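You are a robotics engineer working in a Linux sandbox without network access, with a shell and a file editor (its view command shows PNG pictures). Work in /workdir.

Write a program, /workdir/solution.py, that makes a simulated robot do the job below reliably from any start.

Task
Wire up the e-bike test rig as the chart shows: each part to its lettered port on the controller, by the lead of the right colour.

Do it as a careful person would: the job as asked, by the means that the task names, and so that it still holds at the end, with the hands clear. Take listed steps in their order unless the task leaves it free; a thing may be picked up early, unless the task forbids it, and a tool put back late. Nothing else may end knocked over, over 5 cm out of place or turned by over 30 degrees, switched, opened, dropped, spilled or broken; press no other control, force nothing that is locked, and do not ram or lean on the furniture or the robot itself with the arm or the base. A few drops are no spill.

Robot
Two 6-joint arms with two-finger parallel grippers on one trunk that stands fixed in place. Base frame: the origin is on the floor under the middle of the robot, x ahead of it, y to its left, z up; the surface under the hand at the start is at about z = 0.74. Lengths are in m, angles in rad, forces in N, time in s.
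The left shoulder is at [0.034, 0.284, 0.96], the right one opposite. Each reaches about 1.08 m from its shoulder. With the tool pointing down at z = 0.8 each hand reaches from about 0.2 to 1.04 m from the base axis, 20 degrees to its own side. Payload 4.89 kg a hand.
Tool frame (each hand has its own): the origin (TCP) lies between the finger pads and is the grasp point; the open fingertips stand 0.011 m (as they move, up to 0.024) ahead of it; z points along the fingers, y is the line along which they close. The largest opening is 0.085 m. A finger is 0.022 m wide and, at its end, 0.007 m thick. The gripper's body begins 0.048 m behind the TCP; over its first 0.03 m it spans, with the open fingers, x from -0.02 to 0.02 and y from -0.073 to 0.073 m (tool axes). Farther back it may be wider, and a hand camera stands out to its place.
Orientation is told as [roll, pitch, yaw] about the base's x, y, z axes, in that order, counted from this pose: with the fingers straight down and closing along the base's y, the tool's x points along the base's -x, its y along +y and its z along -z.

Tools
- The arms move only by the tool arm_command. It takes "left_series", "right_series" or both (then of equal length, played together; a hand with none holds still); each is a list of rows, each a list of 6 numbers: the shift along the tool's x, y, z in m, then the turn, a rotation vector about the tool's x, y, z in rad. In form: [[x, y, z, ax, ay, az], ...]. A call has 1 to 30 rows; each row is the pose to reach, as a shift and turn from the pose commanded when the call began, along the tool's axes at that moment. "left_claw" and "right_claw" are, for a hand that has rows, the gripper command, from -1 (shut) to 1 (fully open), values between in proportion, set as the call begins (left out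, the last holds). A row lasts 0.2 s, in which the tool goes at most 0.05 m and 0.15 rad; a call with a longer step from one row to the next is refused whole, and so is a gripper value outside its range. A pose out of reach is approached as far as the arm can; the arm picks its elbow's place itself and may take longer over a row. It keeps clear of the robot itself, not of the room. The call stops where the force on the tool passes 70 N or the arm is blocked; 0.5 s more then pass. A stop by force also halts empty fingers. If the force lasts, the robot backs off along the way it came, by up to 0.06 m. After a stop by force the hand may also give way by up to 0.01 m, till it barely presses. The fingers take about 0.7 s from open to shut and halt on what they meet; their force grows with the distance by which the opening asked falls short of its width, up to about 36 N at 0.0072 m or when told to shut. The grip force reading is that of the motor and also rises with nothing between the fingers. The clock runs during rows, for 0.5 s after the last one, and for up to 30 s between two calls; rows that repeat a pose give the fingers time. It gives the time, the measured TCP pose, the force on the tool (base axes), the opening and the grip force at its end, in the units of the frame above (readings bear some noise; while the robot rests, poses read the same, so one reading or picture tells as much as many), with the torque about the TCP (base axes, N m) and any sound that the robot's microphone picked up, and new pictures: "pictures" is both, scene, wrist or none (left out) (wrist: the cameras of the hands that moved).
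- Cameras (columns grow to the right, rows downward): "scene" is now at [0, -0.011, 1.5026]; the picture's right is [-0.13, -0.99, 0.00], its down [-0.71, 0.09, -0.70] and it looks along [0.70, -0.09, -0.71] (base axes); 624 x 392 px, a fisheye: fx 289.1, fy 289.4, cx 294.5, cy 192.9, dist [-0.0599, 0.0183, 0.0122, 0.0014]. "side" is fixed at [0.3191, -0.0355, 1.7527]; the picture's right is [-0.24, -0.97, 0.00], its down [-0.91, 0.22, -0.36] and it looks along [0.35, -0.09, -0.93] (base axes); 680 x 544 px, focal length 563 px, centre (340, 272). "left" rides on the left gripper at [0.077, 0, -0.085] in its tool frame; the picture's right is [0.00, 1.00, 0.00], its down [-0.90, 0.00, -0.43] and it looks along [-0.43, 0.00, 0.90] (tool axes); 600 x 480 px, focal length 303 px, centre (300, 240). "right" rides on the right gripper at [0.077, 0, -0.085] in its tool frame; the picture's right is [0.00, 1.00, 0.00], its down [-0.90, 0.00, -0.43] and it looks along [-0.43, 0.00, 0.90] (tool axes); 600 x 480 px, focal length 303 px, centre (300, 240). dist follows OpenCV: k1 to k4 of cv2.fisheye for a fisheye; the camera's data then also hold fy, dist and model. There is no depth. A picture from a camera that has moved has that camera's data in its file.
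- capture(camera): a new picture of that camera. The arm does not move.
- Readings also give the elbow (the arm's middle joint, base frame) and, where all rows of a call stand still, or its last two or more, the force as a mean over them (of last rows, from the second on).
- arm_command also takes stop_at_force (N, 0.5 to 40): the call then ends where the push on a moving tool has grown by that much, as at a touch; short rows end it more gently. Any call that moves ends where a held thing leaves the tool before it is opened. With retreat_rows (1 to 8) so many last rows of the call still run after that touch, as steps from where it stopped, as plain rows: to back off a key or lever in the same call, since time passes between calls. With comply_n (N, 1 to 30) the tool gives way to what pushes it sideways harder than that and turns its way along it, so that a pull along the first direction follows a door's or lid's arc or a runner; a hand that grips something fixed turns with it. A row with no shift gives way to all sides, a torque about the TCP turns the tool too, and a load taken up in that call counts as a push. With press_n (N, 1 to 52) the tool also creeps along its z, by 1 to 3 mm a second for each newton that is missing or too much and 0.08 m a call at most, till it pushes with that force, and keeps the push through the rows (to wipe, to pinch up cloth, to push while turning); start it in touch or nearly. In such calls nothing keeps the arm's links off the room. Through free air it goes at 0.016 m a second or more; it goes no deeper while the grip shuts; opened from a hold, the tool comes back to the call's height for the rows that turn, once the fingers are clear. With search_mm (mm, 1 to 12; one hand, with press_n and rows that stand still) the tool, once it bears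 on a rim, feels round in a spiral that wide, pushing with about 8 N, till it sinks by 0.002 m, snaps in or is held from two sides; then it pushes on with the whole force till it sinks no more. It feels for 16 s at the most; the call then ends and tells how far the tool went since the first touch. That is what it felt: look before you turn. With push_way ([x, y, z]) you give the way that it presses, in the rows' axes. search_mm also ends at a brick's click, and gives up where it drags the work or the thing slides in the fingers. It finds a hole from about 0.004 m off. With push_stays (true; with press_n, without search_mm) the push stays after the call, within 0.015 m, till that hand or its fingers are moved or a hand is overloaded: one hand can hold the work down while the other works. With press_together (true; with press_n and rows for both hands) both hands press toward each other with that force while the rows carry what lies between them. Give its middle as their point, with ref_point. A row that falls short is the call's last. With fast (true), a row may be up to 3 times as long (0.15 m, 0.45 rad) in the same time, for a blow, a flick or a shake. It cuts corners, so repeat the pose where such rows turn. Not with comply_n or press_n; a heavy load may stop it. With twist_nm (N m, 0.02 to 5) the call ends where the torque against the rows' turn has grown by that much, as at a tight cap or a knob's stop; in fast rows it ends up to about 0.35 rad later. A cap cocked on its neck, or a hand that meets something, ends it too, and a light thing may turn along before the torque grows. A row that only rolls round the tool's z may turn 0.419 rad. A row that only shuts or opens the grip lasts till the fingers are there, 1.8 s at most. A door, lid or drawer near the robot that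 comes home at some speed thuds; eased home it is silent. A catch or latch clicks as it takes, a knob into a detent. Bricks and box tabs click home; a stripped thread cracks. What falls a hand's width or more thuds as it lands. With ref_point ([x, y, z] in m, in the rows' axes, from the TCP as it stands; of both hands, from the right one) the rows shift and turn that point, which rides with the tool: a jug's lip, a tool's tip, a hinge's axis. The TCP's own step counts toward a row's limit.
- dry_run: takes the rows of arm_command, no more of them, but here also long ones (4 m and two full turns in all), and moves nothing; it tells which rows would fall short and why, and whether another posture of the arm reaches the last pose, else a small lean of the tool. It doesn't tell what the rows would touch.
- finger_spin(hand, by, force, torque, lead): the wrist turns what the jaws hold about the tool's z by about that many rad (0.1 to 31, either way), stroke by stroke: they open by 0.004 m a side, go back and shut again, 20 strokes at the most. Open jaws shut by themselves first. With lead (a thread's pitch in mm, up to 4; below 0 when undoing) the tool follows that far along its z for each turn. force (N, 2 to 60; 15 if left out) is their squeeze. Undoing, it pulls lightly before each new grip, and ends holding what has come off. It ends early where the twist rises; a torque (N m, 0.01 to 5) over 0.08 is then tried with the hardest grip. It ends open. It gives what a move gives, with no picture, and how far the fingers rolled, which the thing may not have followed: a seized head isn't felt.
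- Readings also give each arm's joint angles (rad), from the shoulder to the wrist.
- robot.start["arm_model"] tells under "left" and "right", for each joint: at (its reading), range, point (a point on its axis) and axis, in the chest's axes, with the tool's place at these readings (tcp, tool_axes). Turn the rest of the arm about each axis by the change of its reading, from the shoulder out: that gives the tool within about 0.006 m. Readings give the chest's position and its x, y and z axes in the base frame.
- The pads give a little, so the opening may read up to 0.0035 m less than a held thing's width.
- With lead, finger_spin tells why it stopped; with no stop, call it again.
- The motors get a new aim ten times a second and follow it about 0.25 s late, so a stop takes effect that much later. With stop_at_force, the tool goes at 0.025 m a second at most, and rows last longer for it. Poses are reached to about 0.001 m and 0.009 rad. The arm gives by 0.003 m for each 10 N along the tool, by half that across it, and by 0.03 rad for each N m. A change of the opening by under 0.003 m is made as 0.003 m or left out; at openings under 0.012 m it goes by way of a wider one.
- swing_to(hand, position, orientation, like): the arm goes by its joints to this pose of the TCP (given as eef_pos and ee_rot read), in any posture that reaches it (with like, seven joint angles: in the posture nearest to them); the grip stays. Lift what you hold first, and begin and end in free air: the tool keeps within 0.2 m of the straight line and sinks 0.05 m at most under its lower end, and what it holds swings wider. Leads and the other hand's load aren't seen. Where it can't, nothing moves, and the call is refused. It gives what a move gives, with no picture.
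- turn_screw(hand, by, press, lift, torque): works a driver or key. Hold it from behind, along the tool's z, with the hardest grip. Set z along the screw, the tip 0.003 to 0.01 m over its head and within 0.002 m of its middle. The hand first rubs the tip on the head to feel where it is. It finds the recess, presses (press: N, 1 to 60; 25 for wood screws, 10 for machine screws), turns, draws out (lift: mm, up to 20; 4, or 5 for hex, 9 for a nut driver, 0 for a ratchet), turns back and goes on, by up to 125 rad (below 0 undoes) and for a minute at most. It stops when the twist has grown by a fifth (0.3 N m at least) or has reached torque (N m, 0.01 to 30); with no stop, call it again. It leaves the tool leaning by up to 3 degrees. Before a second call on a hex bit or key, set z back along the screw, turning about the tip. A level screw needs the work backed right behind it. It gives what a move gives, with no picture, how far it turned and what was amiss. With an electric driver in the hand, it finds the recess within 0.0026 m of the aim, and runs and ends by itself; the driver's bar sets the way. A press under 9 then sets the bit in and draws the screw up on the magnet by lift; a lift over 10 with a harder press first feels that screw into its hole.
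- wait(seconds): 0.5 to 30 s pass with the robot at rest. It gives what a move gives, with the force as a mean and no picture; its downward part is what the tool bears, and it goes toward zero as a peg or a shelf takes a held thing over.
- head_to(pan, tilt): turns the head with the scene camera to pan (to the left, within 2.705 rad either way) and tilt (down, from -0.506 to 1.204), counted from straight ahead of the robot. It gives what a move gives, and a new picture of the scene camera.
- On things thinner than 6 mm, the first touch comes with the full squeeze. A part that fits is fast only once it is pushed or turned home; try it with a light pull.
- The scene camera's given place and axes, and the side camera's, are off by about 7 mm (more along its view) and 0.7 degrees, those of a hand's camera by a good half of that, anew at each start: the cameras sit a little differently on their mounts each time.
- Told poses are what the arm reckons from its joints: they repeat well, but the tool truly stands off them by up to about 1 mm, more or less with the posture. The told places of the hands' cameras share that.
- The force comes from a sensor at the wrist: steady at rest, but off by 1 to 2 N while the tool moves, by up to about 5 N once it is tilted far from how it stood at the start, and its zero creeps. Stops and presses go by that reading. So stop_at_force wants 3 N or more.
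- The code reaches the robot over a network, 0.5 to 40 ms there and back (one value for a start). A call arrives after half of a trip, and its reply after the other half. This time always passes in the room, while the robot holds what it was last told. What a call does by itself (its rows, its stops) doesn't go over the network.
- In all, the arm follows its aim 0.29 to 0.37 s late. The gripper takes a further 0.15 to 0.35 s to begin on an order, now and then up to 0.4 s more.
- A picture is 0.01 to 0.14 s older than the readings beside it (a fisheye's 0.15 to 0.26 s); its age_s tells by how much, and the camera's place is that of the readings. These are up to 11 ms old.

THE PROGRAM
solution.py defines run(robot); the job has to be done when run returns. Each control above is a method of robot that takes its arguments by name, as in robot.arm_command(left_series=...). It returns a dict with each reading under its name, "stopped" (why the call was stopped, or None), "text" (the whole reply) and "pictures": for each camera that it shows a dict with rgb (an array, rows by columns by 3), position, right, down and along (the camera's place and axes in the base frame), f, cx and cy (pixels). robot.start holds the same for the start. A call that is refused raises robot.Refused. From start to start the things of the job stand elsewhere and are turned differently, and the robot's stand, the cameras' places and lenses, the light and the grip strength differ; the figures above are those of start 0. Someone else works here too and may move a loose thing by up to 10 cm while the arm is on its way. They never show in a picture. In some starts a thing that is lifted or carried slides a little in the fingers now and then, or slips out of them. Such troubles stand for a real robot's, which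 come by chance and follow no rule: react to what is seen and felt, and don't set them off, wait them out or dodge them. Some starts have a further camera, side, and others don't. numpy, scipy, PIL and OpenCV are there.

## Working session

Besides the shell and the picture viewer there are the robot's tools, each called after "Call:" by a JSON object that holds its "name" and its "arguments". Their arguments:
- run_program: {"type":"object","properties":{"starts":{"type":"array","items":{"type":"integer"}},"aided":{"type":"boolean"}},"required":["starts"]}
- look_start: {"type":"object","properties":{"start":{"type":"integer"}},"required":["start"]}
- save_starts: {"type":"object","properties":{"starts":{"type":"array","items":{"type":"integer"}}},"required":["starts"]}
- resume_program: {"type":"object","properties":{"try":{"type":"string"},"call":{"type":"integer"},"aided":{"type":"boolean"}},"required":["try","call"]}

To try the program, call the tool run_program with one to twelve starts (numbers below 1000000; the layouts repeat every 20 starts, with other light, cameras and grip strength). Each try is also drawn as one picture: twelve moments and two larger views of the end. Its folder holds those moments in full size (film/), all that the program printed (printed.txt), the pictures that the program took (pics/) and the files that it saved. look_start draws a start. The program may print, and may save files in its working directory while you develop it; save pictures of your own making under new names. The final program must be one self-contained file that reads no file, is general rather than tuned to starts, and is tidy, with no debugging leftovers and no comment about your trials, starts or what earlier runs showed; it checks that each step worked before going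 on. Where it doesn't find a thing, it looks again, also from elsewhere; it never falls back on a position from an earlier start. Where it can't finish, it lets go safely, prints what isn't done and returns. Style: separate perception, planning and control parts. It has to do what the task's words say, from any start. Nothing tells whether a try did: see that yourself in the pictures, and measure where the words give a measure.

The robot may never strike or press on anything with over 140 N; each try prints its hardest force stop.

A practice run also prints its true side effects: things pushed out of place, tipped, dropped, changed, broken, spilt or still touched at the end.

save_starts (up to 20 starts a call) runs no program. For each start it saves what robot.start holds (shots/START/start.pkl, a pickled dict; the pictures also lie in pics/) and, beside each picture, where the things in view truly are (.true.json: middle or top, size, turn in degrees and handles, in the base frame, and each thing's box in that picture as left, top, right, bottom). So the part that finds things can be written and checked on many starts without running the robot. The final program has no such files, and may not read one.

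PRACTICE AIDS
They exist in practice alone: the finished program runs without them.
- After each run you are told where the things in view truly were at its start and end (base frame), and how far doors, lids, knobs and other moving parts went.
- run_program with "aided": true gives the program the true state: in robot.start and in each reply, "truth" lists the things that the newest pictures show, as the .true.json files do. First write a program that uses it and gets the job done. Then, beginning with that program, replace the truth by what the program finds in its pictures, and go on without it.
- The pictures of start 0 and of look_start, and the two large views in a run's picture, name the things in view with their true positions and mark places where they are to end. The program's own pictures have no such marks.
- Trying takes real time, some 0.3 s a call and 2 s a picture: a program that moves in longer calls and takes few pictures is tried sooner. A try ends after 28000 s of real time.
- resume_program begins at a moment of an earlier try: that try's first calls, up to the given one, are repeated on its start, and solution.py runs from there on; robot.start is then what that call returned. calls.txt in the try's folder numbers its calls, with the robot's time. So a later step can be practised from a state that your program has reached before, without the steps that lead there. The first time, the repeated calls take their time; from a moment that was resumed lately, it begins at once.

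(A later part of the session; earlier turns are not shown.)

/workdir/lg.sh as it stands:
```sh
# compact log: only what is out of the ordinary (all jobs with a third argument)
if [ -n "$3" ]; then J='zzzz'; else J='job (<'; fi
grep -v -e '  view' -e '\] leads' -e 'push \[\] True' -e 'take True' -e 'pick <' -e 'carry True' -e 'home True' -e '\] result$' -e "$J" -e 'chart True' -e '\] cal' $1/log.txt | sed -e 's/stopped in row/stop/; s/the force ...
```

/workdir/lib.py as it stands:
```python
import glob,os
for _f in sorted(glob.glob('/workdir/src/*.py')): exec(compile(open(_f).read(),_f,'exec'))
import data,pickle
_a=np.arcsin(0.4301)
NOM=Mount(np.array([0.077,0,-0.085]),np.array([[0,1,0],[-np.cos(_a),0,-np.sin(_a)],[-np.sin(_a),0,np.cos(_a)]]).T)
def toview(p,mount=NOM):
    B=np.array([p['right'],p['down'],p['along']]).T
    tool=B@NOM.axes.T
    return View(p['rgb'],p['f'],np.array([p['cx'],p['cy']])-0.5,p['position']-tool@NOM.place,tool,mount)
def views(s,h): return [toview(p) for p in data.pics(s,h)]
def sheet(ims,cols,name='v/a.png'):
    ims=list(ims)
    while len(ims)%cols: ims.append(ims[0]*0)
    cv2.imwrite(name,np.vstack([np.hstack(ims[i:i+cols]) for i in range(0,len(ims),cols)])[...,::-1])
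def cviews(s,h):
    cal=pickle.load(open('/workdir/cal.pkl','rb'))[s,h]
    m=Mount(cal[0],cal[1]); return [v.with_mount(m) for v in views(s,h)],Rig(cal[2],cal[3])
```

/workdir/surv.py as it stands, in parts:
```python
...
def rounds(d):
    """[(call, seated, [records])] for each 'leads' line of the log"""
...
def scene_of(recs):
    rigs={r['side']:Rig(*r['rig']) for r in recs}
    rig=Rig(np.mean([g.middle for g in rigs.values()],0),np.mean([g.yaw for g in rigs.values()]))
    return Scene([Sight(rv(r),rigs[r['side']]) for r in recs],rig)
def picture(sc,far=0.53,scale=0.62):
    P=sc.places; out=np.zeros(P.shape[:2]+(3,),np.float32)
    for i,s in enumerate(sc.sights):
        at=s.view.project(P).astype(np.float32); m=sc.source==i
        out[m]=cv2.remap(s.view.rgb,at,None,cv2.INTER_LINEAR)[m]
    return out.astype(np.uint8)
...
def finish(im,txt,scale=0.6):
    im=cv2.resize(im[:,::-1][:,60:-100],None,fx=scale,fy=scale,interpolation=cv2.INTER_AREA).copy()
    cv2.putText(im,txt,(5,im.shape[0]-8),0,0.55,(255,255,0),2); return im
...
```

Call:
{"name": "run_program", "arguments": {"starts": [62,63,64,65,66,67,68,69,70,71,72,73]}}

```text
start 62: the program did not end by itself; ended at 172 s after 69 calls; force stops 0; side effects: none; picture: runs/019_start62/film.png
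truly, at the start (base frame, m): green lead middle [0.537, 0.35, 0.744]; green plug middle [0.65, 0.31, 0.746], turned -124.0 degrees; green plug middle [0.615, 0.259, 0.747], turned -123.0 degrees; yellow lead middle [0.552, 0.01, 0.743]; yellow plug middle [0.667, 0.044, 0.746], turned -88.0 degrees; yellow plug middle [0.669, -0.016, 0.746], turned -88.0 degrees; red lead middle [0.611, 0.253, 0.743]; red plug middle [0.727, 0.227, 0.746], turned -117.0 degrees; red plug middle [0.699, 0.173, 0.746], turned -117.0 degrees; blue lead middle [0.57, -0.176, 0.743]; blue plug middle [0.689, -0.185, 0.746], turned -110.0 degrees; blue plug middle [0.668, -0.241, 0.746], turned -101.0 degrees; white lead middle [0.606, -0.333, 0.743]; white plug middle [0.722, -0.307, 0.746], turned -92.0 degrees; white plug middle [0.72, -0.367, 0.746], turned -92.0 degrees; purple lead middle [0.561, -0.14, 0.744]
truly, at the end (base frame, m): green lead middle [0.537, 0.35, 0.744]; green plug middle [0.65, 0.31, 0.746], turned -124.0 degrees; green plug middle [0.615, 0.259, 0.747], turned -123.0 degrees; yellow lead middle [0.553, 0.01, 0.743]; yellow plug middle [0.667, 0.044, 0.746], turned -88.0 degrees; yellow plug middle [0.669, -0.016, 0.746], turned -88.0 degrees; red lead middle [0.611, 0.253, 0.743]; red plug middle [0.727, 0.227, 0.746], turned -117.0 degrees; red plug middle [0.699, 0.173, 0.746], turned -117.0 degrees; blue lead middle [0.37, 0.117, 0.743]; blue plug middle [0.502, 0.151, 0.747], turned -78.0 degrees; blue plug middle [0.456, 0.041, 0.746], turned -100.0 degrees; white lead middle [0.652, -0.193, 0.757]; white plug middle [0.762, -0.115, 0.774], turned -90.0 degrees; white plug middle [0.762, -0.275, 0.774], turned -90.0 degrees; purple lead middle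 [0.374, 0.11, 0.746]

start 63: the program ran to its end; ended at 813 s after 302 calls; force stops 0; side effects: none; picture: runs/019_start63/film.png
truly, at the start (base frame, m): green lead middle [0.555, 0.363, 0.744]; green plug middle [0.672, 0.337, 0.746], turned -116.0 degrees; green plug middle [0.639, 0.275, 0.747], turned -123.0 degrees; yellow lead middle [0.613, -0.013, 0.743]; yellow plug middle [0.713, 0.052, 0.746], turned -71.0 degrees; yellow plug middle [0.732, -0.004, 0.746], turned -71.0 degrees; red lead middle [0.594, 0.262, 0.743]; red plug middle [0.704, 0.217, 0.746], turned -126.0 degrees; red plug middle [0.669, 0.169, 0.746], turned -127.0 degrees; blue lead middle [0.607, -0.241, 0.743]; blue plug middle [0.706, -0.174, 0.746], turned -71.0 degrees; blue plug middle [0.726, -0.231, 0.746], turned -71.0 degrees; white lead middle [0.488, -0.216, 0.745]; white plug middle [0.613, -0.189, 0.747], turned -85.0 degrees; white plug middle [0.592, -0.257, 0.747], turned -89.0 degrees; purple lead middle [0.555, -0.15, 0.743]
truly, at the end (base frame, m): green lead middle [0.673, 0.176, 0.758]; green plug middle [0.762, 0.315, 0.774], turned -90.0 degrees; green plug middle [0.762, 0.037, 0.774], turned -90.0 degrees; yellow lead middle [0.652, 0.157, 0.757]; yellow plug middle [0.762, 0.235, 0.774], turned -90.0 degrees; yellow plug middle [0.762, 0.075, 0.774], turned -90.0 degrees; red lead middle [0.656, 0.057, 0.756]; red plug middle [0.762, 0.155, 0.774], turned -90.0 degrees; red plug middle [0.762, -0.039, 0.774], turned -90.0 degrees; blue lead middle [0.656, -0.097, 0.757]; blue plug middle [0.762, -0.001, 0.774], turned -90.0 degrees; blue plug middle [0.762, -0.195, 0.774], turned -90.0 degrees; white lead middle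 [0.657, -0.188, 0.757]; white plug middle [0.762, -0.115, 0.774], turned -90.0 degrees; white plug middle [0.762, -0.275, 0.774], turned -90.0 degrees; purple lead middle [0.673, -0.215, 0.757]
All leads are wired as the chart shows.

start 64: the program ran to its end; ended at 714 s after 278 calls; force stops 0; side effects: none; picture: runs/019_start64/film.png
truly, at the start (base frame, m): green lead middle [0.646, 0.306, 0.743]; green plug middle [0.759, 0.346, 0.746], turned -85.0 degrees; green plug middle [0.764, 0.286, 0.746], turned -85.0 degrees; yellow lead middle [0.657, 0.109, 0.743]; yellow plug middle [0.768, 0.125, 0.746], turned -102.0 degrees; yellow plug middle [0.774, 0.061, 0.746], turned -100.0 degrees; red lead middle [0.583, 0.194, 0.743]; red plug middle [0.706, 0.211, 0.746], turned -93.0 degrees; red plug middle [0.69, 0.149, 0.746], turned -98.0 degrees; blue lead middle [0.631, -0.106, 0.743]; blue plug middle [0.749, -0.093, 0.746], turned -98.0 degrees; blue plug middle [0.741, -0.153, 0.746], turned -98.0 degrees; white lead middle [0.564, -0.344, 0.743]; white plug middle [0.639, -0.252, 0.746], turned -53.0 degrees; white plug middle [0.675, -0.3, 0.746], turned -53.0 degrees; purple lead middle [0.642, -0.009, 0.743]
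truly, at the end (base frame, m): green lead middle [0.723, 0.227, 0.757]; green plug middle [0.812, 0.365, 0.774], turned -90.0 degrees; green plug middle [0.812, 0.087, 0.774], turned -90.0 degrees; yellow lead middle [0.703, 0.207, 0.756]; yellow plug middle [0.812, 0.285, 0.774], turned -90.0 degrees; yellow plug middle [0.812, 0.125, 0.774], turned -90.0 degrees; red lead middle [0.707, 0.105, 0.762]; red plug middle [0.812, 0.205, 0.774], turned -90.0 degrees; red plug middle [0.812, 0.011, 0.774], turned -90.0 degrees; blue lead middle [0.706, -0.047, 0.757]; blue plug middle [0.812, 0.049, 0.774], turned -90.0 degrees; blue plug middle [0.812, -0.145, 0.774], turned -90.0 degrees; white lead middle [0.703, -0.143, 0.755]; white plug middle [0.812, -0.065, 0.774], turned -90.0 degrees; white plug middle [0.812, -0.225, 0.774], turned -90.0 degrees; purple lead middle [0.721, -0.166, 0.761]
All leads are wired as the chart shows.

start 65: the program ran to its end; ended at 681 s after 264 calls; force stops 0; side effects: none; picture: runs/019_start65/film.png
truly, at the start (base frame, m): green lead middle [0.574, 0.22, 0.743]; green plug middle [0.686, 0.178, 0.746], turned -125.0 degrees; green plug middle [0.651, 0.129, 0.746], turned -125.0 degrees; yellow lead middle [0.669, -0.083, 0.743]; yellow plug middle [0.762, -0.009, 0.746], turned -66.0 degrees; yellow plug middle [0.786, -0.064, 0.746], turned -66.0 degrees; red lead middle [0.631, 0.055, 0.743]; red plug middle [0.737, 0.111, 0.746], turned -77.0 degrees; red plug middle [0.751, 0.052, 0.746], turned -77.0 degrees; blue lead middle [0.588, -0.283, 0.744]; blue plug middle [0.706, -0.296, 0.746], turned -107.0 degrees; blue plug middle [0.685, -0.352, 0.746], turned -111.0 degrees; white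 lead middle [0.617, -0.47, 0.743]; white plug middle [0.73, -0.433, 0.746], turned -86.0 degrees; white plug middle [0.734, -0.492, 0.746], turned -86.0 degrees; purple lead middle [0.628, -0.21, 0.743]
truly, at the end (base frame, m): green lead middle [0.722, 0.076, 0.758]; green plug middle [0.812, 0.215, 0.774], turned -90.0 degrees; green plug middle [0.812, -0.063, 0.774], turned -90.0 degrees; yellow lead middle [0.702, 0.053, 0.757]; yellow plug middle [0.812, 0.135, 0.774], turned -89.0 degrees; yellow plug middle [0.812, -0.025, 0.774], turned -90.0 degrees; red lead middle [0.706, -0.043, 0.755]; red plug middle [0.812, 0.055, 0.774], turned -90.0 degrees; red plug middle [0.812, -0.139, 0.774], turned -90.0 degrees; blue lead middle [0.705, -0.196, 0.758]; blue plug middle [0.812, -0.101, 0.774], turned -90.0 degrees; blue plug middle [0.812, -0.295, 0.774], turned -90.0 degrees; white lead middle [0.702, -0.296, 0.756]; white plug middle [0.812, -0.215, 0.774], turned -90.0 degrees; white plug middle [0.812, -0.375, 0.774], turned -90.0 degrees; purple lead middle [0.723, -0.315, 0.757]
All leads are wired as the chart shows.

start 66: the program ran to its end; ended at 812 s after 289 calls; force stops 0; side effects: none; picture: runs/019_start66/film.png
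truly, at the start (base frame, m): green lead middle [0.545, 0.239, 0.743]; green plug middle [0.661, 0.267, 0.746], turned -91.0 degrees; green plug middle [0.659, 0.207, 0.746], turned -91.0 degrees; yellow lead middle [0.62, -0.026, 0.743]; yellow plug middle [0.733, 0.01, 0.746], turned -87.0 degrees; yellow plug middle [0.736, -0.05, 0.746], turned -87.0 degrees; red lead middle [0.677, 0.078, 0.743]; red plug middle [0.791, 0.111, 0.746], turned -89.0 degrees; red plug middle [0.793, 0.051, 0.746], turned -89.0 degrees; blue lead middle [0.588, -0.181, 0.743]; blue plug middle [0.698, -0.227, 0.746], turned -125.0 degrees; blue plug middle [0.662, -0.276, 0.746], turned -127.0 degrees; white lead middle [0.562, -0.383, 0.743]; white plug middle [0.68, -0.366, 0.746], turned -96.0 degrees; white plug middle [0.673, -0.426, 0.746], turned -96.0 degrees; purple lead middle [0.591, -0.14, 0.745]
truly, at the end (base frame, m): green lead middle [0.721, 0.126, 0.761]; green plug middle [0.812, 0.265, 0.774], turned -90.0 degrees; green plug middle [0.812, -0.013, 0.774], turned -90.0 degrees; yellow lead middle [0.703, 0.107, 0.755]; yellow plug middle [0.812, 0.185, 0.774], turned -90.0 degrees; yellow plug middle [0.812, 0.025, 0.774], turned -90.0 degrees; red lead middle [0.706, 0.01, 0.757]; red plug middle [0.812, 0.105, 0.774], turned -90.0 degrees; red plug middle [0.812, -0.089, 0.774], turned -90.0 degrees; blue lead middle [0.705, -0.149, 0.757]; blue plug middle [0.812, -0.051, 0.774], turned -90.0 degrees; blue plug middle [0.812, -0.245, 0.774], turned -90.0 degrees; white lead middle [0.702, -0.244, 0.757]; white plug middle [0.812, -0.165, 0.774], turned -90.0 degrees; white plug middle [0.812, -0.325, 0.774], turned -90.0 degrees; purple lead middle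 [0.722, -0.265, 0.765]
All leads are wired as the chart shows.

start 67: the program ran to its end; ended at 623 s after 249 calls; force stops 0; side effects: none; picture: runs/019_start67/film.png
truly, at the start (base frame, m): green lead middle [0.688, 0.34, 0.743]; green plug middle [0.807, 0.339, 0.746], turned -105.0 degrees; green plug middle [0.792, 0.281, 0.746], turned -105.0 degrees; yellow lead middle [0.673, 0.091, 0.743]; yellow plug middle [0.787, 0.059, 0.746], turned -120.0 degrees; yellow plug middle [0.757, 0.007, 0.746], turned -120.0 degrees; red lead middle [0.681, 0.187, 0.743]; red plug middle [0.798, 0.161, 0.746], turned -117.0 degrees; red plug middle [0.77, 0.107, 0.746], turned -117.0 degrees; blue lead middle [0.685, -0.27, 0.746]; blue plug middle [0.75, -0.172, 0.746], turned -46.0 degrees; blue plug middle [0.793, -0.213, 0.746], turned -54.0 degrees; white lead middle [0.69, -0.317, 0.743]; white plug middle [0.815, -0.333, 0.746], turned -110.0 degrees; white plug middle [0.78, -0.383, 0.746], turned -105.0 degrees; purple lead middle [0.719, -0.103, 0.743]
truly, at the end (base frame, m): green lead middle [0.771, 0.175, 0.762]; green plug middle [0.862, 0.315, 0.774], turned -90.0 degrees; green plug middle [0.862, 0.037, 0.774], turned -90.0 degrees; yellow lead middle [0.753, 0.153, 0.756]; yellow plug middle [0.862, 0.235, 0.774], turned -90.0 degrees; yellow plug middle [0.862, 0.075, 0.774], turned -90.0 degrees; red lead middle [0.756, 0.06, 0.756]; red plug middle [0.862, 0.155, 0.774], turned -90.0 degrees; red plug middle [0.862, -0.039, 0.774], turned -90.0 degrees; blue lead middle [0.756, -0.096, 0.757]; blue plug middle [0.862, -0.001, 0.774], turned -90.0 degrees; blue plug middle [0.862, -0.195, 0.774], turned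 -90.0 degrees; white lead middle [0.752, -0.193, 0.757]; white plug middle [0.862, -0.115, 0.774], turned -90.0 degrees; white plug middle [0.861, -0.275, 0.774], turned -90.0 degrees; purple lead middle [0.772, -0.213, 0.763]
All leads are wired as the chart shows.

start 68: the program ran to its end; ended at 621 s after 250 calls; force stops 0; side effects: none; picture: runs/019_start68/film.png
truly, at the start (base frame, m): green lead middle [0.597, 0.257, 0.743]; green plug middle [0.71, 0.295, 0.746], turned -86.0 degrees; green plug middle [0.714, 0.235, 0.746], turned -86.0 degrees; yellow lead middle [0.723, 0.028, 0.743]; yellow plug middle [0.819, 0.099, 0.746], turned -68.0 degrees; yellow plug middle [0.841, 0.043, 0.746], turned -68.0 degrees; red lead middle [0.704, 0.195, 0.743]; red plug middle [0.826, 0.213, 0.746], turned -105.0 degrees; red plug middle [0.81, 0.155, 0.746], turned -105.0 degrees; blue lead middle [0.661, -0.178, 0.744]; blue plug middle [0.782, -0.181, 0.746], turned -104.0 degrees; blue plug middle [0.762, -0.24, 0.746], turned -105.0 degrees; white lead middle [0.569, -0.322, 0.743]; white plug middle [0.679, -0.276, 0.746], turned -82.0 degrees; white plug middle [0.687, -0.336, 0.746], turned -82.0 degrees; purple lead middle [0.731, -0.167, 0.743]
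truly, at the end (base frame, m): green lead middle [0.772, 0.176, 0.758]; green plug middle [0.862, 0.315, 0.774], turned -90.0 degrees; green plug middle [0.862, 0.037, 0.774], turned -90.0 degrees; yellow lead middle [0.752, 0.154, 0.758]; yellow plug middle [0.862, 0.235, 0.774], turned -90.0 degrees; yellow plug middle [0.862, 0.075, 0.774], turned -90.0 degrees; red lead middle [0.757, 0.05, 0.756]; red plug middle [0.862, 0.155, 0.774], turned -90.0 degrees; red plug middle [0.862, -0.039, 0.774], turned -90.0 degrees; blue lead middle [0.756, -0.097, 0.757]; blue plug middle [0.862, -0.001, 0.774], turned -90.0 degrees; blue plug middle [0.862, -0.195, 0.774], turned -90.0 degrees; white lead middle [0.752, -0.193, 0.757]; white plug middle [0.862, -0.115, 0.774], turned -90.0 degrees; white plug middle [0.862, -0.275, 0.774], turned -90.0 degrees; purple lead middle [0.773, -0.215, 0.757]
All leads are wired as the chart shows.

start 69: the program ran to its end; ended at 737 s after 276 calls; force stops 0; side effects: none; picture: runs/019_start69/film.png
truly, at the start (base frame, m): green lead middle [0.633, 0.294, 0.743]; green plug middle [0.731, 0.362, 0.746], turned -70.0 degrees; green plug middle [0.751, 0.305, 0.746], turned -70.0 degrees; yellow lead middle [0.562, 0.084, 0.743]; yellow plug middle [0.681, 0.095, 0.746], turned -99.0 degrees; yellow plug middle [0.671, 0.036, 0.746], turned -99.0 degrees; red lead middle [0.519, 0.196, 0.743]; red plug middle [0.638, 0.196, 0.746], turned -104.0 degrees; red plug middle [0.623, 0.138, 0.746], turned -104.0 degrees; blue lead middle [0.569, -0.134, 0.744]; blue plug middle [0.689, -0.156, 0.746], turned -115.0 degrees; blue plug middle [0.658, -0.21, 0.746], turned -111.0 degrees; white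 lead middle [0.62, -0.361, 0.743]; white plug middle [0.708, -0.281, 0.746], turned -62.0 degrees; white plug middle [0.736, -0.334, 0.746], turned -62.0 degrees; purple lead middle [0.541, -0.092, 0.743]
truly, at the end (base frame, m): green lead middle [0.671, 0.176, 0.761]; green plug middle [0.762, 0.315, 0.774], turned -90.0 degrees; green plug middle [0.762, 0.037, 0.774], turned -90.0 degrees; yellow lead middle [0.653, 0.157, 0.755]; yellow plug middle [0.762, 0.235, 0.774], turned -90.0 degrees; yellow plug middle [0.762, 0.075, 0.774], turned -90.0 degrees; red lead middle [0.656, 0.064, 0.758]; red plug middle [0.762, 0.155, 0.774], turned -90.0 degrees; red plug middle [0.762, -0.039, 0.774], turned -90.0 degrees; blue lead middle [0.656, -0.095, 0.757]; blue plug middle [0.762, -0.001, 0.774], turned -90.0 degrees; blue plug middle [0.762, -0.195, 0.774], turned -90.0 degrees; white lead middle [0.652, -0.197, 0.757]; white plug middle [0.762, -0.115, 0.774], turned -90.0 degrees; white plug middle [0.762, -0.275, 0.774], turned -90.0 degrees; purple lead middle [0.673, -0.215, 0.757]
All leads are wired as the chart shows.

start 70: the program ran to its end; ended at 693 s after 261 calls; force stops 0; side effects: none; picture: runs/019_start70/film.png
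truly, at the start (base frame, m): green lead middle [0.592, 0.205, 0.745]; green plug middle [0.656, 0.323, 0.747], turned -51.0 degrees; green plug middle [0.728, 0.183, 0.747], turned -80.0 degrees; yellow lead middle [0.577, -0.006, 0.744]; yellow plug middle [0.676, 0.061, 0.747], turned -67.0 degrees; yellow plug middle [0.695, 0.005, 0.746], turned -68.0 degrees; red lead middle [0.616, 0.148, 0.743]; red plug middle [0.734, 0.164, 0.746], turned -96.0 degrees; red plug middle [0.727, 0.103, 0.746], turned -99.0 degrees; blue lead middle [0.6, -0.209, 0.743]; blue plug middle [0.713, -0.171, 0.746], turned -86.0 degrees; blue plug middle [0.717, -0.231, 0.746], turned -86.0 degrees; white lead middle [0.606, -0.401, 0.743]; white plug middle [0.71, -0.343, 0.746], turned -76.0 degrees; white plug middle [0.725, -0.401, 0.746], turned -76.0 degrees; purple lead middle [0.628, -0.024, 0.744]
truly, at the end (base frame, m): green lead middle [0.672, 0.175, 0.759]; green plug middle [0.762, 0.315, 0.774], turned -90.0 degrees; green plug middle [0.762, 0.037, 0.774], turned -90.0 degrees; yellow lead middle [0.652, 0.152, 0.757]; yellow plug middle [0.762, 0.235, 0.774], turned -90.0 degrees; yellow plug middle [0.762, 0.075, 0.774], turned -90.0 degrees; red lead middle [0.656, 0.059, 0.757]; red plug middle [0.762, 0.155, 0.774], turned -90.0 degrees; red plug middle [0.762, -0.039, 0.774], turned -90.0 degrees; blue lead middle [0.656, -0.097, 0.756]; blue plug middle [0.762, -0.001, 0.774], turned -90.0 degrees; blue plug middle [0.762, -0.195, 0.774], turned -90.0 degrees; white lead middle [0.652, -0.193, 0.757]; white plug middle [0.762, -0.115, 0.774], turned -90.0 degrees; white plug middle [0.762, -0.275, 0.774], turned -90.0 degrees; purple lead middle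 [0.671, -0.214, 0.762]
All leads are wired as the chart shows.

start 71: the program ran to its end; ended at 686 s after 271 calls; force stops 0; side effects: none; picture: runs/019_start71/film.png
truly, at the start (base frame, m): green lead middle [0.609, 0.306, 0.743]; green plug middle [0.728, 0.32, 0.746], turned -98.0 degrees; green plug middle [0.719, 0.261, 0.746], turned -98.0 degrees; yellow lead middle [0.598, 0.002, 0.743]; yellow plug middle [0.703, 0.058, 0.746], turned -77.0 degrees; yellow plug middle [0.717, -0.001, 0.746], turned -77.0 degrees; red lead middle [0.584, 0.129, 0.743]; red plug middle [0.694, 0.177, 0.746], turned -81.0 degrees; red plug middle [0.703, 0.118, 0.746], turned -81.0 degrees; blue lead middle [0.523, -0.151, 0.744]; blue plug middle [0.621, -0.095, 0.746], turned -76.0 degrees; blue plug middle [0.648, -0.145, 0.746], turned -79.0 degrees; white lead middle [0.628, -0.214, 0.743]; white plug middle [0.746, -0.175, 0.746], turned -101.0 degrees; white plug middle [0.735, -0.234, 0.746], turned -101.0 degrees; purple lead middle [0.619, -0.137, 0.743]
truly, at the end (base frame, m): green lead middle [0.672, 0.176, 0.759]; green plug middle [0.762, 0.315, 0.774], turned -90.0 degrees; green plug middle [0.762, 0.037, 0.774], turned -90.0 degrees; yellow lead middle [0.652, 0.153, 0.758]; yellow plug middle [0.762, 0.235, 0.774], turned -90.0 degrees; yellow plug middle [0.762, 0.075, 0.774], turned -90.0 degrees; red lead middle [0.656, 0.059, 0.755]; red plug middle [0.762, 0.155, 0.774], turned -90.0 degrees; red plug middle [0.762, -0.039, 0.774], turned -90.0 degrees; blue lead middle [0.656, -0.096, 0.757]; blue plug middle [0.762, -0.001, 0.774], turned -90.0 degrees; blue plug middle [0.762, -0.195, 0.774], turned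 -90.0 degrees; white lead middle [0.655, -0.211, 0.755]; white plug middle [0.762, -0.115, 0.774], turned -90.0 degrees; white plug middle [0.762, -0.275, 0.774], turned -90.0 degrees; purple lead middle [0.671, -0.214, 0.762]
All leads are wired as the chart shows.

start 72: the program ran to its end; ended at 659 s after 260 calls; force stops 0; side effects: none; picture: runs/019_start72/film.png
truly, at the start (base frame, m): green lead middle [0.645, 0.381, 0.743]; green plug middle [0.758, 0.342, 0.746], turned -124.0 degrees; green plug middle [0.725, 0.292, 0.746], turned -124.0 degrees; yellow lead middle [0.725, 0.048, 0.743]; yellow plug middle [0.845, 0.051, 0.746], turned -104.0 degrees; yellow plug middle [0.831, -0.008, 0.746], turned -103.0 degrees; red lead middle [0.633, 0.097, 0.744]; red plug middle [0.735, 0.167, 0.746], turned -70.0 degrees; red plug middle [0.754, 0.089, 0.746], turned -77.0 degrees; blue lead middle [0.713, -0.259, 0.743]; blue plug middle [0.8, -0.178, 0.746], turned -61.0 degrees; blue plug middle [0.829, -0.23, 0.746], turned -61.0 degrees; white lead middle [0.654, -0.393, 0.743]; white plug middle [0.757, -0.333, 0.746], turned -74.0 degrees; white plug middle [0.773, -0.39, 0.746], turned -74.0 degrees; purple lead middle [0.726, -0.107, 0.743]
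truly, at the end (base frame, m): green lead middle [0.771, 0.176, 0.761]; green plug middle [0.862, 0.315, 0.774], turned -90.0 degrees; green plug middle [0.861, 0.037, 0.774], turned -90.0 degrees; yellow lead middle [0.753, 0.157, 0.755]; yellow plug middle [0.862, 0.235, 0.774], turned -90.0 degrees; yellow plug middle [0.862, 0.075, 0.774], turned -90.0 degrees; red lead middle [0.755, 0.06, 0.757]; red plug middle [0.861, 0.155, 0.774], turned -90.0 degrees; red plug middle [0.862, -0.039, 0.774], turned -90.0 degrees; blue lead middle [0.756, -0.096, 0.757]; blue plug middle [0.862, -0.001, 0.774], turned -90.0 degrees; blue plug middle [0.862, -0.195, 0.774], turned -90.0 degrees; white lead middle [0.753, -0.193, 0.756]; white plug middle [0.862, -0.115, 0.774], turned -90.0 degrees; white plug middle [0.862, -0.275, 0.774], turned -90.0 degrees; purple lead middle [0.771, -0.214, 0.762]
All leads are wired as the chart shows.

start 73: the program ran to its end; ended at 707 s after 274 calls; force stops 0; side effects: none; picture: runs/019_start73/film.png
truly, at the start (base frame, m): green lead middle [0.577, 0.381, 0.743]; green plug middle [0.69, 0.341, 0.746], turned -124.0 degrees; green plug middle [0.656, 0.291, 0.746], turned -124.0 degrees; yellow lead middle [0.535, 0.051, 0.744]; yellow plug middle [0.658, 0.081, 0.746], turned -87.0 degrees; yellow plug middle [0.642, 0.024, 0.747], turned -84.0 degrees; red lead middle [0.547, 0.152, 0.743]; red plug middle [0.653, 0.207, 0.746], turned -78.0 degrees; red plug middle [0.666, 0.148, 0.746], turned -78.0 degrees; blue lead middle [0.49, -0.092, 0.743]; blue plug middle [0.609, -0.085, 0.746], turned -101.0 degrees; blue plug middle [0.597, -0.144, 0.746], turned -101.0 degrees; white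 lead middle [0.575, -0.344, 0.743]; white plug middle [0.673, -0.277, 0.746], turned -70.0 degrees; white plug middle [0.693, -0.333, 0.746], turned -70.0 degrees; purple lead middle [0.618, -0.023, 0.743]
truly, at the end (base frame, m): green lead middle [0.671, 0.175, 0.761]; green plug middle [0.762, 0.315, 0.774], turned -90.0 degrees; green plug middle [0.762, 0.037, 0.774], turned -90.0 degrees; yellow lead middle [0.653, 0.154, 0.755]; yellow plug middle [0.762, 0.235, 0.774], turned -90.0 degrees; yellow plug middle [0.762, 0.075, 0.774], turned -90.0 degrees; red lead middle [0.656, 0.061, 0.757]; red plug middle [0.762, 0.155, 0.774], turned -90.0 degrees; red plug middle [0.762, -0.039, 0.774], turned -90.0 degrees; blue lead middle [0.656, -0.099, 0.757]; blue plug middle [0.762, -0.001, 0.774], turned -90.0 degrees; blue plug middle [0.762, -0.195, 0.774], turned -90.0 degrees; white lead middle [0.653, -0.193, 0.755]; white plug middle [0.762, -0.115, 0.774], turned -90.0 degrees; white plug middle [0.762, -0.275, 0.774], turned -90.0 degrees; purple lead middle [0.672, -0.216, 0.762]
All leads are wired as the chart shows.
```

```bash
cd /workdir; cat runs/019_start62/printed.txt | tail -30; grep -v view runs/019_start62/log.txt | cut -c1-420 | tail -22; tail -3 runs/019_start62/calls.txt; ls runs/019_start62 | grep -v "^v"
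```

```text
[21 t47 r66] chart True [1.35, 0.76, 0.38]
[23 t53 r79] leads [] [[green [<green 0.6149 0.2594 -33d s0.93> <green 0.6493 0.3099 -34d s0.89>] {}] [yellow [<yellow 0.6673 0.0443 2d s0.96> <yellow 0.6692 -0.0154 3d s0.95>] {}] [red [<red 0.7002 0.1736 -28d s0.94> <red 0.7277 0.2270 -27d s0.93>] {'green': 53}] [blue [<blue 0.6686 -0.2407 -10d s0.98> <blue 0.6894 -0.1848 -19d s0.96>] {'purple': 33}] [white [<white 0.7215 -0.3669 -0d s0.97> <white 0.7243 -0.3077 -7
[23 t53 r80] job move purple left grip(0.495 -0.183 -49d g0.018 t0.0 c0.87) 10 to grip(0.305 0.120 -90d g0.018 t0.003 c0.87)
[28 t68 r96]    ! [] stopped in row 7 (left hand): the force on the tool changed by as much as was asked; the commanded pose now lies on the row's line, as far along as the tool got
[29 t69 r98] take True left grip(0.495 -0.184 -49d g0.018 t0.0 c0.87) 0.0000 0.0035
[34 t86 r136] result
[36 t91 r153] leads [] [[green [<green 0.6146 0.2596 -33d s0.92> <green 0.6492 0.3098 -34d s0.89>] {}] [yellow [<yellow 0.6672 0.0444 1d s0.96> <yellow 0.6692 -0.0162 1d s0.92>] {'purple': 43}] [red [<red 0.6998 0.1739 -27d s0.97> <red 0.7276 0.2271 -27d s0.94>] {'green': 53}] [blue [<blue 0.4561 0.0405 -5d s0.99> <blue 0.5021 0.1511 13d s0.97>] {'purple': 39}] [white [<white 0.7214 -0.3667 -1d s0.97> <white 0.7243 -
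[36 t91 r153] job (<white 0.7243 -0.3075 -7d s0.90> grip(0.719 -0.307 -7d g0.026 t0.0018 c0.00) right 0.0000 8 1.2883)
[42 t106 r167] take True right grip(0.718 -0.306 -1d g0.026 t0.0018 c0.00) 0.0000 0.0128
[42 t106 r167] pick <white 0.7227 -0.3065 -1d s0.95>
[44 t118 r187] carry True 0.0128 [0.3 0.  0.3]
[48 t124 r195] push [] True [ 0.0163 -0.0956  0.0539]
[48 t124 r195] home True
[51 t128 r198] result
[53 t133 r206] leads [8] [[green [<green 0.6150 0.2594 -33d s0.92> <green 0.6492 0.3102 -36d s0.90>] {}] [yellow [<yellow 0.6674 0.0443 1d s0.96> <yellow 0.6690 -0.0154 1d s0.93>] {'purple': 43}] [red [<red 0.7000 0.1738 -27d s0.97> <red 0.7277 0.2270 -27d s0.93>] {'green': 53}] [blue [<blue 0.4562 0.0410 -10d s0.99> <blue 0.5025 0.1506 8d s0.97>] {'purple': 39}] [white [<white 0.7225 -0.3622 -45d s0.92>] {}] [purple
[53 t133 r207] job (<white 0.7225 -0.3622 -45d s0.92> grip(0.719 -0.359 -45d g0.026 t0.0018 c0.00) right 0.0000 10 0.0000)
[59 t148 r218] take True right grip(0.718 -0.358 -45d g0.026 t0.0018 c0.00) 0.0000 0.0128
[59 t148 r218] pick <white 0.7220 -0.3617 -45d s0.91>
[60 t156 r230] carry True 0.0128 [0.4 0.6 0.5]
[64 t162 r239] push [] True [ 0.0167 -0.2553  0.0526]
[64 t162 r239] home True
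[67 t167 r249] result
67 166.7 s arm_command
68 169.7 s arm_command
69 171.9 s arm_command
calls.txt
film
film.png
log.txt
pics
printed.txt
rec.pkl
solution.py
```

```bash
cd /workdir; for s in 63 64 65 66 67 68 69 70 71 72 73; do echo "== $s"; sh lg.sh runs/019_start$s 160 | grep -v "result checked"; done
```

```text
== 63
[23] job move white right (0.409 -0.199 76d c0.00) 10 to (0.305 0.080 90d)
[36] job move blue right (0.532 -0.268 -71d c0.00) 10 to (0.285 -0.060 -90d)
[99] job move white left (0.510 0.012 74d c0.08) 3 to (0.570 0.116 119d)
[128] job move yellow left (0.541 -0.041 -79d c0.00) 10 to (0.305 0.160 -90d)
[175] job move green left (0.484 0.401 63d c0.00) 10 to (0.305 0.040 90d)
[238] job move green left (0.520 0.090 85d c0.08) 3 to (0.480 0.020 47d)
[301] sockets 0:-0.5 1:-1.0 2:0.0 3:-0.5 4:-0.5 5:-0.5 6:-1.5 7:-1.5 8:-1.5 9:-1.0 10:-1.5 11:-1.0
== 64
[23] job move blue right (0.551 -0.094 77d c0.08) 10 to (0.354 -0.130 90d)
[69] job move purple right (0.563 -0.008 80d c0.00) 10 to (0.354 -0.250 90d)
[116] job move red left (0.505 0.209 66d c0.08) 10 to (0.354 0.010 90d)
[129] job move yellow left (0.580 0.108 -87d c0.00) 10 to (0.354 0.190 -90d)
[277] sockets 0:-1.5 1:-1.5 2:-1.5 3:-1.0 4:-1.0 5:-1.0 6:-1.0 7:-1.5 8:-2.0 9:-1.5 10:-2.0 11:-1.5
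== 65
[23] job move yellow left (0.598 -0.116 -76d c0.08) 10 to (0.355 -0.080 -90d)
[136] job move blue right (0.512 -0.257 69d c0.08) 10 to (0.355 -0.100 90d)
[149] job move white right (0.535 -0.479 -81d c0.08) 10 to (0.375 -0.321 -90d)
[263] sockets 0:-0.5 1:-1.0 2:-1.5 3:-2.0 4:-1.5 5:-1.5 6:-1.5 7:-1.5 8:-1.5 9:-1.0 10:-1.0 11:-1.5
== 66
[23] job move red left (0.598 0.073 90d c0.08) 10 to (0.355 0.090 90d)
[101] job move purple right (0.521 -0.168 -59d c0.00) 10 to (0.355 -0.030 -90d)
[181] job move blue left (0.401 -0.069 -24d c3.09) 10 to (0.375 0.330 -90d)
[212] job move blue left (0.575 0.152 -41d c1.04) 3 to (0.575 0.072 61d)
[258] job move purple left (0.552 0.070 5d c0.24) 3 to (0.595 0.095 91d)
[288] sockets 0:-1.0 1:-0.5 2:-0.5 3:-1.0 4:-1.0 5:-1.0 6:-1.5 7:-1.5 8:-1.5 9:-1.0 10:-1.0 11:-1.0
== 67
[24] job move yellow left (0.602 0.127 54d c0.00) 10 to (0.405 0.080 90d)
[135] job move purple right (0.643 -0.084 69d c0.00) 10 to (0.405 -0.180 90d)
[248] sockets 0:-0.5 1:-0.5 2:-0.5 3:-0.5 4:-1.0 5:-1.0 6:-2.0 7:-1.5 8:-0.5 9:-1.5 10:-1.0 11:-2.0
== 68
[24] job move blue right (0.585 -0.153 68d c0.08) 10 to (0.405 -0.080 90d)
[136] job move yellow left (0.655 -0.006 -65d c0.08) 10 to (0.405 0.080 -90d)
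[249] sockets 0:-2.0 1:-1.5 2:-1.0 3:-1.0 4:-1.0 5:-1.0 6:-1.0 7:-0.5 8:-0.5 9:-0.5 10:-0.5 11:-1.0
== 69
[23] job move red left (0.441 0.214 67d c0.08) 10 to (0.304 0.200 90d)
[68] job move green left (0.555 0.268 -72d c0.08) 10 to (0.304 0.080 -90d)
[115] job move blue right (0.496 -0.099 60d c0.00) 10 to (0.304 0.020 90d)
[128] job move white right (0.547 -0.397 -66d c0.00) 10 to (0.344 -0.240 -90d)
[275] sockets 0:-1.0 1:-0.5 2:-0.5 3:-1.0 4:-1.5 5:-1.0 6:-0.5 7:-1.0 8:-1.5 9:-1.5 10:0.0 11:-1.0
== 70
[23] job move purple right (0.554 0.001 86d c0.40) 10 to (0.285 -0.120 90d)
[36] job move yellow left (0.609 -0.148 -45d c0.00) 10 to (0.305 0.040 -90d)
[148] job move green left (0.521 0.176 -76d c0.16) 10 to (0.364 0.280 -90d)
[260] sockets 0:-1.5 1:-1.0 2:-1.5 3:-1.0 4:-1.0 5:-1.0 6:-1.0 7:-1.0 8:0.0 9:-1.0 10:-1.5 11:-1.5
== 71
[23] job move yellow left (0.522 -0.020 -81d c0.00) 10 to (0.305 -0.000 -90d)
[134] job move blue right (0.449 -0.182 -61d c0.08) 10 to (0.305 -0.060 -90d)
[147] job move purple left (0.546 -0.168 -72d c0.08) 10 to (0.285 -0.220 -90d)
[260] sockets 0:-1.5 1:-1.5 2:-1.5 3:-1.5 4:-1.5 5:-1.5 7:-1.5 8:-1.0 9:-1.0 10:-1.0 11:-1.0
[267] push [] False [ 0.0203 -0.019   0.053 ]
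[270] feel 6 True
== 72
[23] job move red left (0.556 0.077 -85d c0.08) 10 to (0.384 0.060 -90d)
[136] job move purple right (0.648 -0.111 87d c0.08) 10 to (0.404 -0.180 90d)
[249] sockets 0:-1.0 1:-1.0 2:-0.5 3:-1.0 4:0.0 5:-0.5 7:-2.0 8:-2.0 9:-1.5 10:-2.0 11:-2.0
[256] push [] False [ 0.02   -0.019   0.0532]
[259] feel 6 True
== 73
[23] job move blue right (0.411 -0.077 76d c0.00) 10 to (0.305 -0.120 90d)
[68] job move red left (0.470 0.133 -79d c0.08) 10 to (0.304 0.160 -90d)
[146] job move purple left (0.539 -0.019 84d c0.08) 10 to (0.305 -0.240 90d)
[244] job move purple right (0.542 -0.254 67d c0.08) 3 to (0.502 -0.323 40d)
[273] sockets 0:-1.0 1:-1.5 2:-0.5 3:-1.0 4:-1.0 5:-1.0 6:-1.0 7:-1.0 8:0.0 9:-1.0 10:-1.5 11:-1.5
```

```bash
cd /workdir; tail -6 runs/019_start62/log.txt | cut -c1-200; ls -la --time-style=full-iso runs/019_start62 | tail -12; ls -la --time-style=full-iso runs/019_start62/{printed.txt,log.txt,calls.txt,rec.pkl,film.png} runs/019_start63/{log.txt,film.png}; free -g; nproc; cat /sys/fs/cgroup/memory.max 2>/dev/null; cat /sys/fs/cgroup/memory.events 2>/dev/null; cat /sys/fs/cgroup/memory.peak 2>/dev/null
```

```text
[64 t162 r239] home True
[67 t167 r249] result
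[68 t170 r256]    view 28 left
[68 t170 r256]    view 29 right
[69 t172 r259]    view 30 left
[69 t172 r260]    view 31 right
-rw-r--r--  1 agent agent  339498 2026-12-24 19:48:43.620444393 +0000 v020.png
-rw-r--r--  1 agent agent  365826 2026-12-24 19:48:43.672444391 +0000 v021.png
-rw-r--r--  1 agent agent  364996 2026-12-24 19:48:51.720444030 +0000 v022.png
-rw-r--r--  1 agent agent  363920 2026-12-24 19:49:34.184442123 +0000 v023.png
-rw-r--r--  1 agent agent  375621 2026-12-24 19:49:34.228442121 +0000 v024.png
-rw-r--r--  1 agent agent  337029 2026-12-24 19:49:36.632442013 +0000 v025.png
-rw-r--r--  1 agent agent  366810 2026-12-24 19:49:36.652442012 +0000 v026.png
-rw-r--r--  1 agent agent  364726 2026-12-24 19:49:45.340441622 +0000 v027.png
-rw-r--r--  1 agent agent  359052 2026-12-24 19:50:29.200439652 +0000 v028.png
-rw-r--r--  1 agent agent  379543 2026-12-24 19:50:29.264439649 +0000 v029.png
-rw-r--r--  1 agent agent  340478 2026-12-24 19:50:32.372439509 +0000 v030.png
-rw-r--r--  1 agent agent  365230 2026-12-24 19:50:32.828439489 +0000 v031.png
-rw-r--r-- 1 agent agent    1536 1970-01-01 00:00:00.000000000 +0000 runs/019_start62/calls.txt
-rw-r--r-- 1 agent agent 1489485 1970-01-01 00:00:00.000000000 +0000 runs/019_start62/film.png
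-rw-r--r-- 1 agent agent    4290 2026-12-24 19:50:33.260439470 +0000 runs/019_start62/log.txt
-rw-r--r-- 1 agent agent       0 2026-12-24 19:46:11.984451203 +0000 runs/019_start62/printed.txt
-rw-r--r-- 1 agent agent    9687 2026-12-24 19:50:33.240439470 +0000 runs/019_start62/rec.pkl
-rw-r--r-- 1 agent agent 1397603 1970-01-01 00:00:00.000000000 +0000 runs/019_start63/film.png
-rw-r--r-- 1 agent agent   17465 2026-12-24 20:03:48.931223727 +0000 runs/019_start63/log.txt
               total        used        free      shared  buff/cache   available
Mem:               3           0           3           0           0           3
Swap:              0           0           0
2
```

```bash
cd /workdir; cat > t_m3.py <<'EOF'
from surv import *
ims=[]
for a in sys.argv[1:]:
    d,cs=a.split(':'); S=rounds('runs/'+d)
    ims+=[finish(picture(scene_of(recs[-4:])),f'{d[-2:]} c{c}',0.6) for c,se,recs in S if str(c) in cs.split(',')]
sheet(ims,3)
EOF
grep "leads" runs/019_start66/log.txt | cut -d' ' -f1 | tr '\n' ' '; python t_m3.py 019_start62:23,36 019_start66:101,114,181,195,212,224,258; grep -v view runs/019_start66/log.txt | awk -F'[][ ]' '$2>=101 && $2<=114' | cut -c1-700
```

```text
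[23 [36 [52 [68 [85 [101 [114 [131 [148 [165 [181 [195 [212 [224 [241 [258 [270 [101 t255 r397] leads [0 1 3 4] [[red [<red 0.5440 0.0484 -0d s0.94> <red 0.5667 0.1107 -2d s0.93>] {}] [blue [<blue 0.6622 -0.2763 -37d s0.95> <blue 0.6980 -0.2277 -35d s0.92>] {'purple': 32}] [white [<white 0.6736 -0.4256 -7d s0.93> <white 0.6807 -0.3660 -6d s0.92>] {}] [purple [<purple 0.6832 -0.0932 2d s0.99> <purple 0.7250 -0.1534 3d s0.94>] {}]]
[101 t255 r399] job move purple right grip(0.521 -0.168 -59d g0.018 t0.0 c0.00) 10 to grip(0.355 -0.030 -90d g0.018 t0.003 c0.00)
[106 t270 r411]    ! [] stopped in row 7 (right hand): the force on the tool changed by as much as was asked; the commanded pose now lies on the row's line, as far along as the tool got
[107 t271 r414] take True right grip(0.521 -0.168 -59d g0.018 t0.0 c0.00) 0.0000 0.0031
[112 t286 r441] result
[114 t292 r449] leads [0 1 3 4] [[red [<red 0.5436 0.0485 -0d s0.94> <red 0.5666 0.1107 -2d s0.93>] {}] [blue [<blue 0.5750 0.0170 7d s0.95> <blue 0.5125 -0.0749 0d s0.92>] {'purple': 52}] [white [<white 0.6732 -0.4258 -7d s0.93> <white 0.6804 -0.3661 -6d s0.91>] {}] [purple [<purple 0.5416 -0.0037 -9d s0.98> <purple 0.5443 -0.0902 -7d s0.96>] {'blue': 64}]]
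[114 t292 r449] job (<red 0.5666 0.1107 -2d s0.93> grip(0.562 0.111 -2d g0.026 t0.0018 c0.00) left 0.0000 2 1.6409)
```

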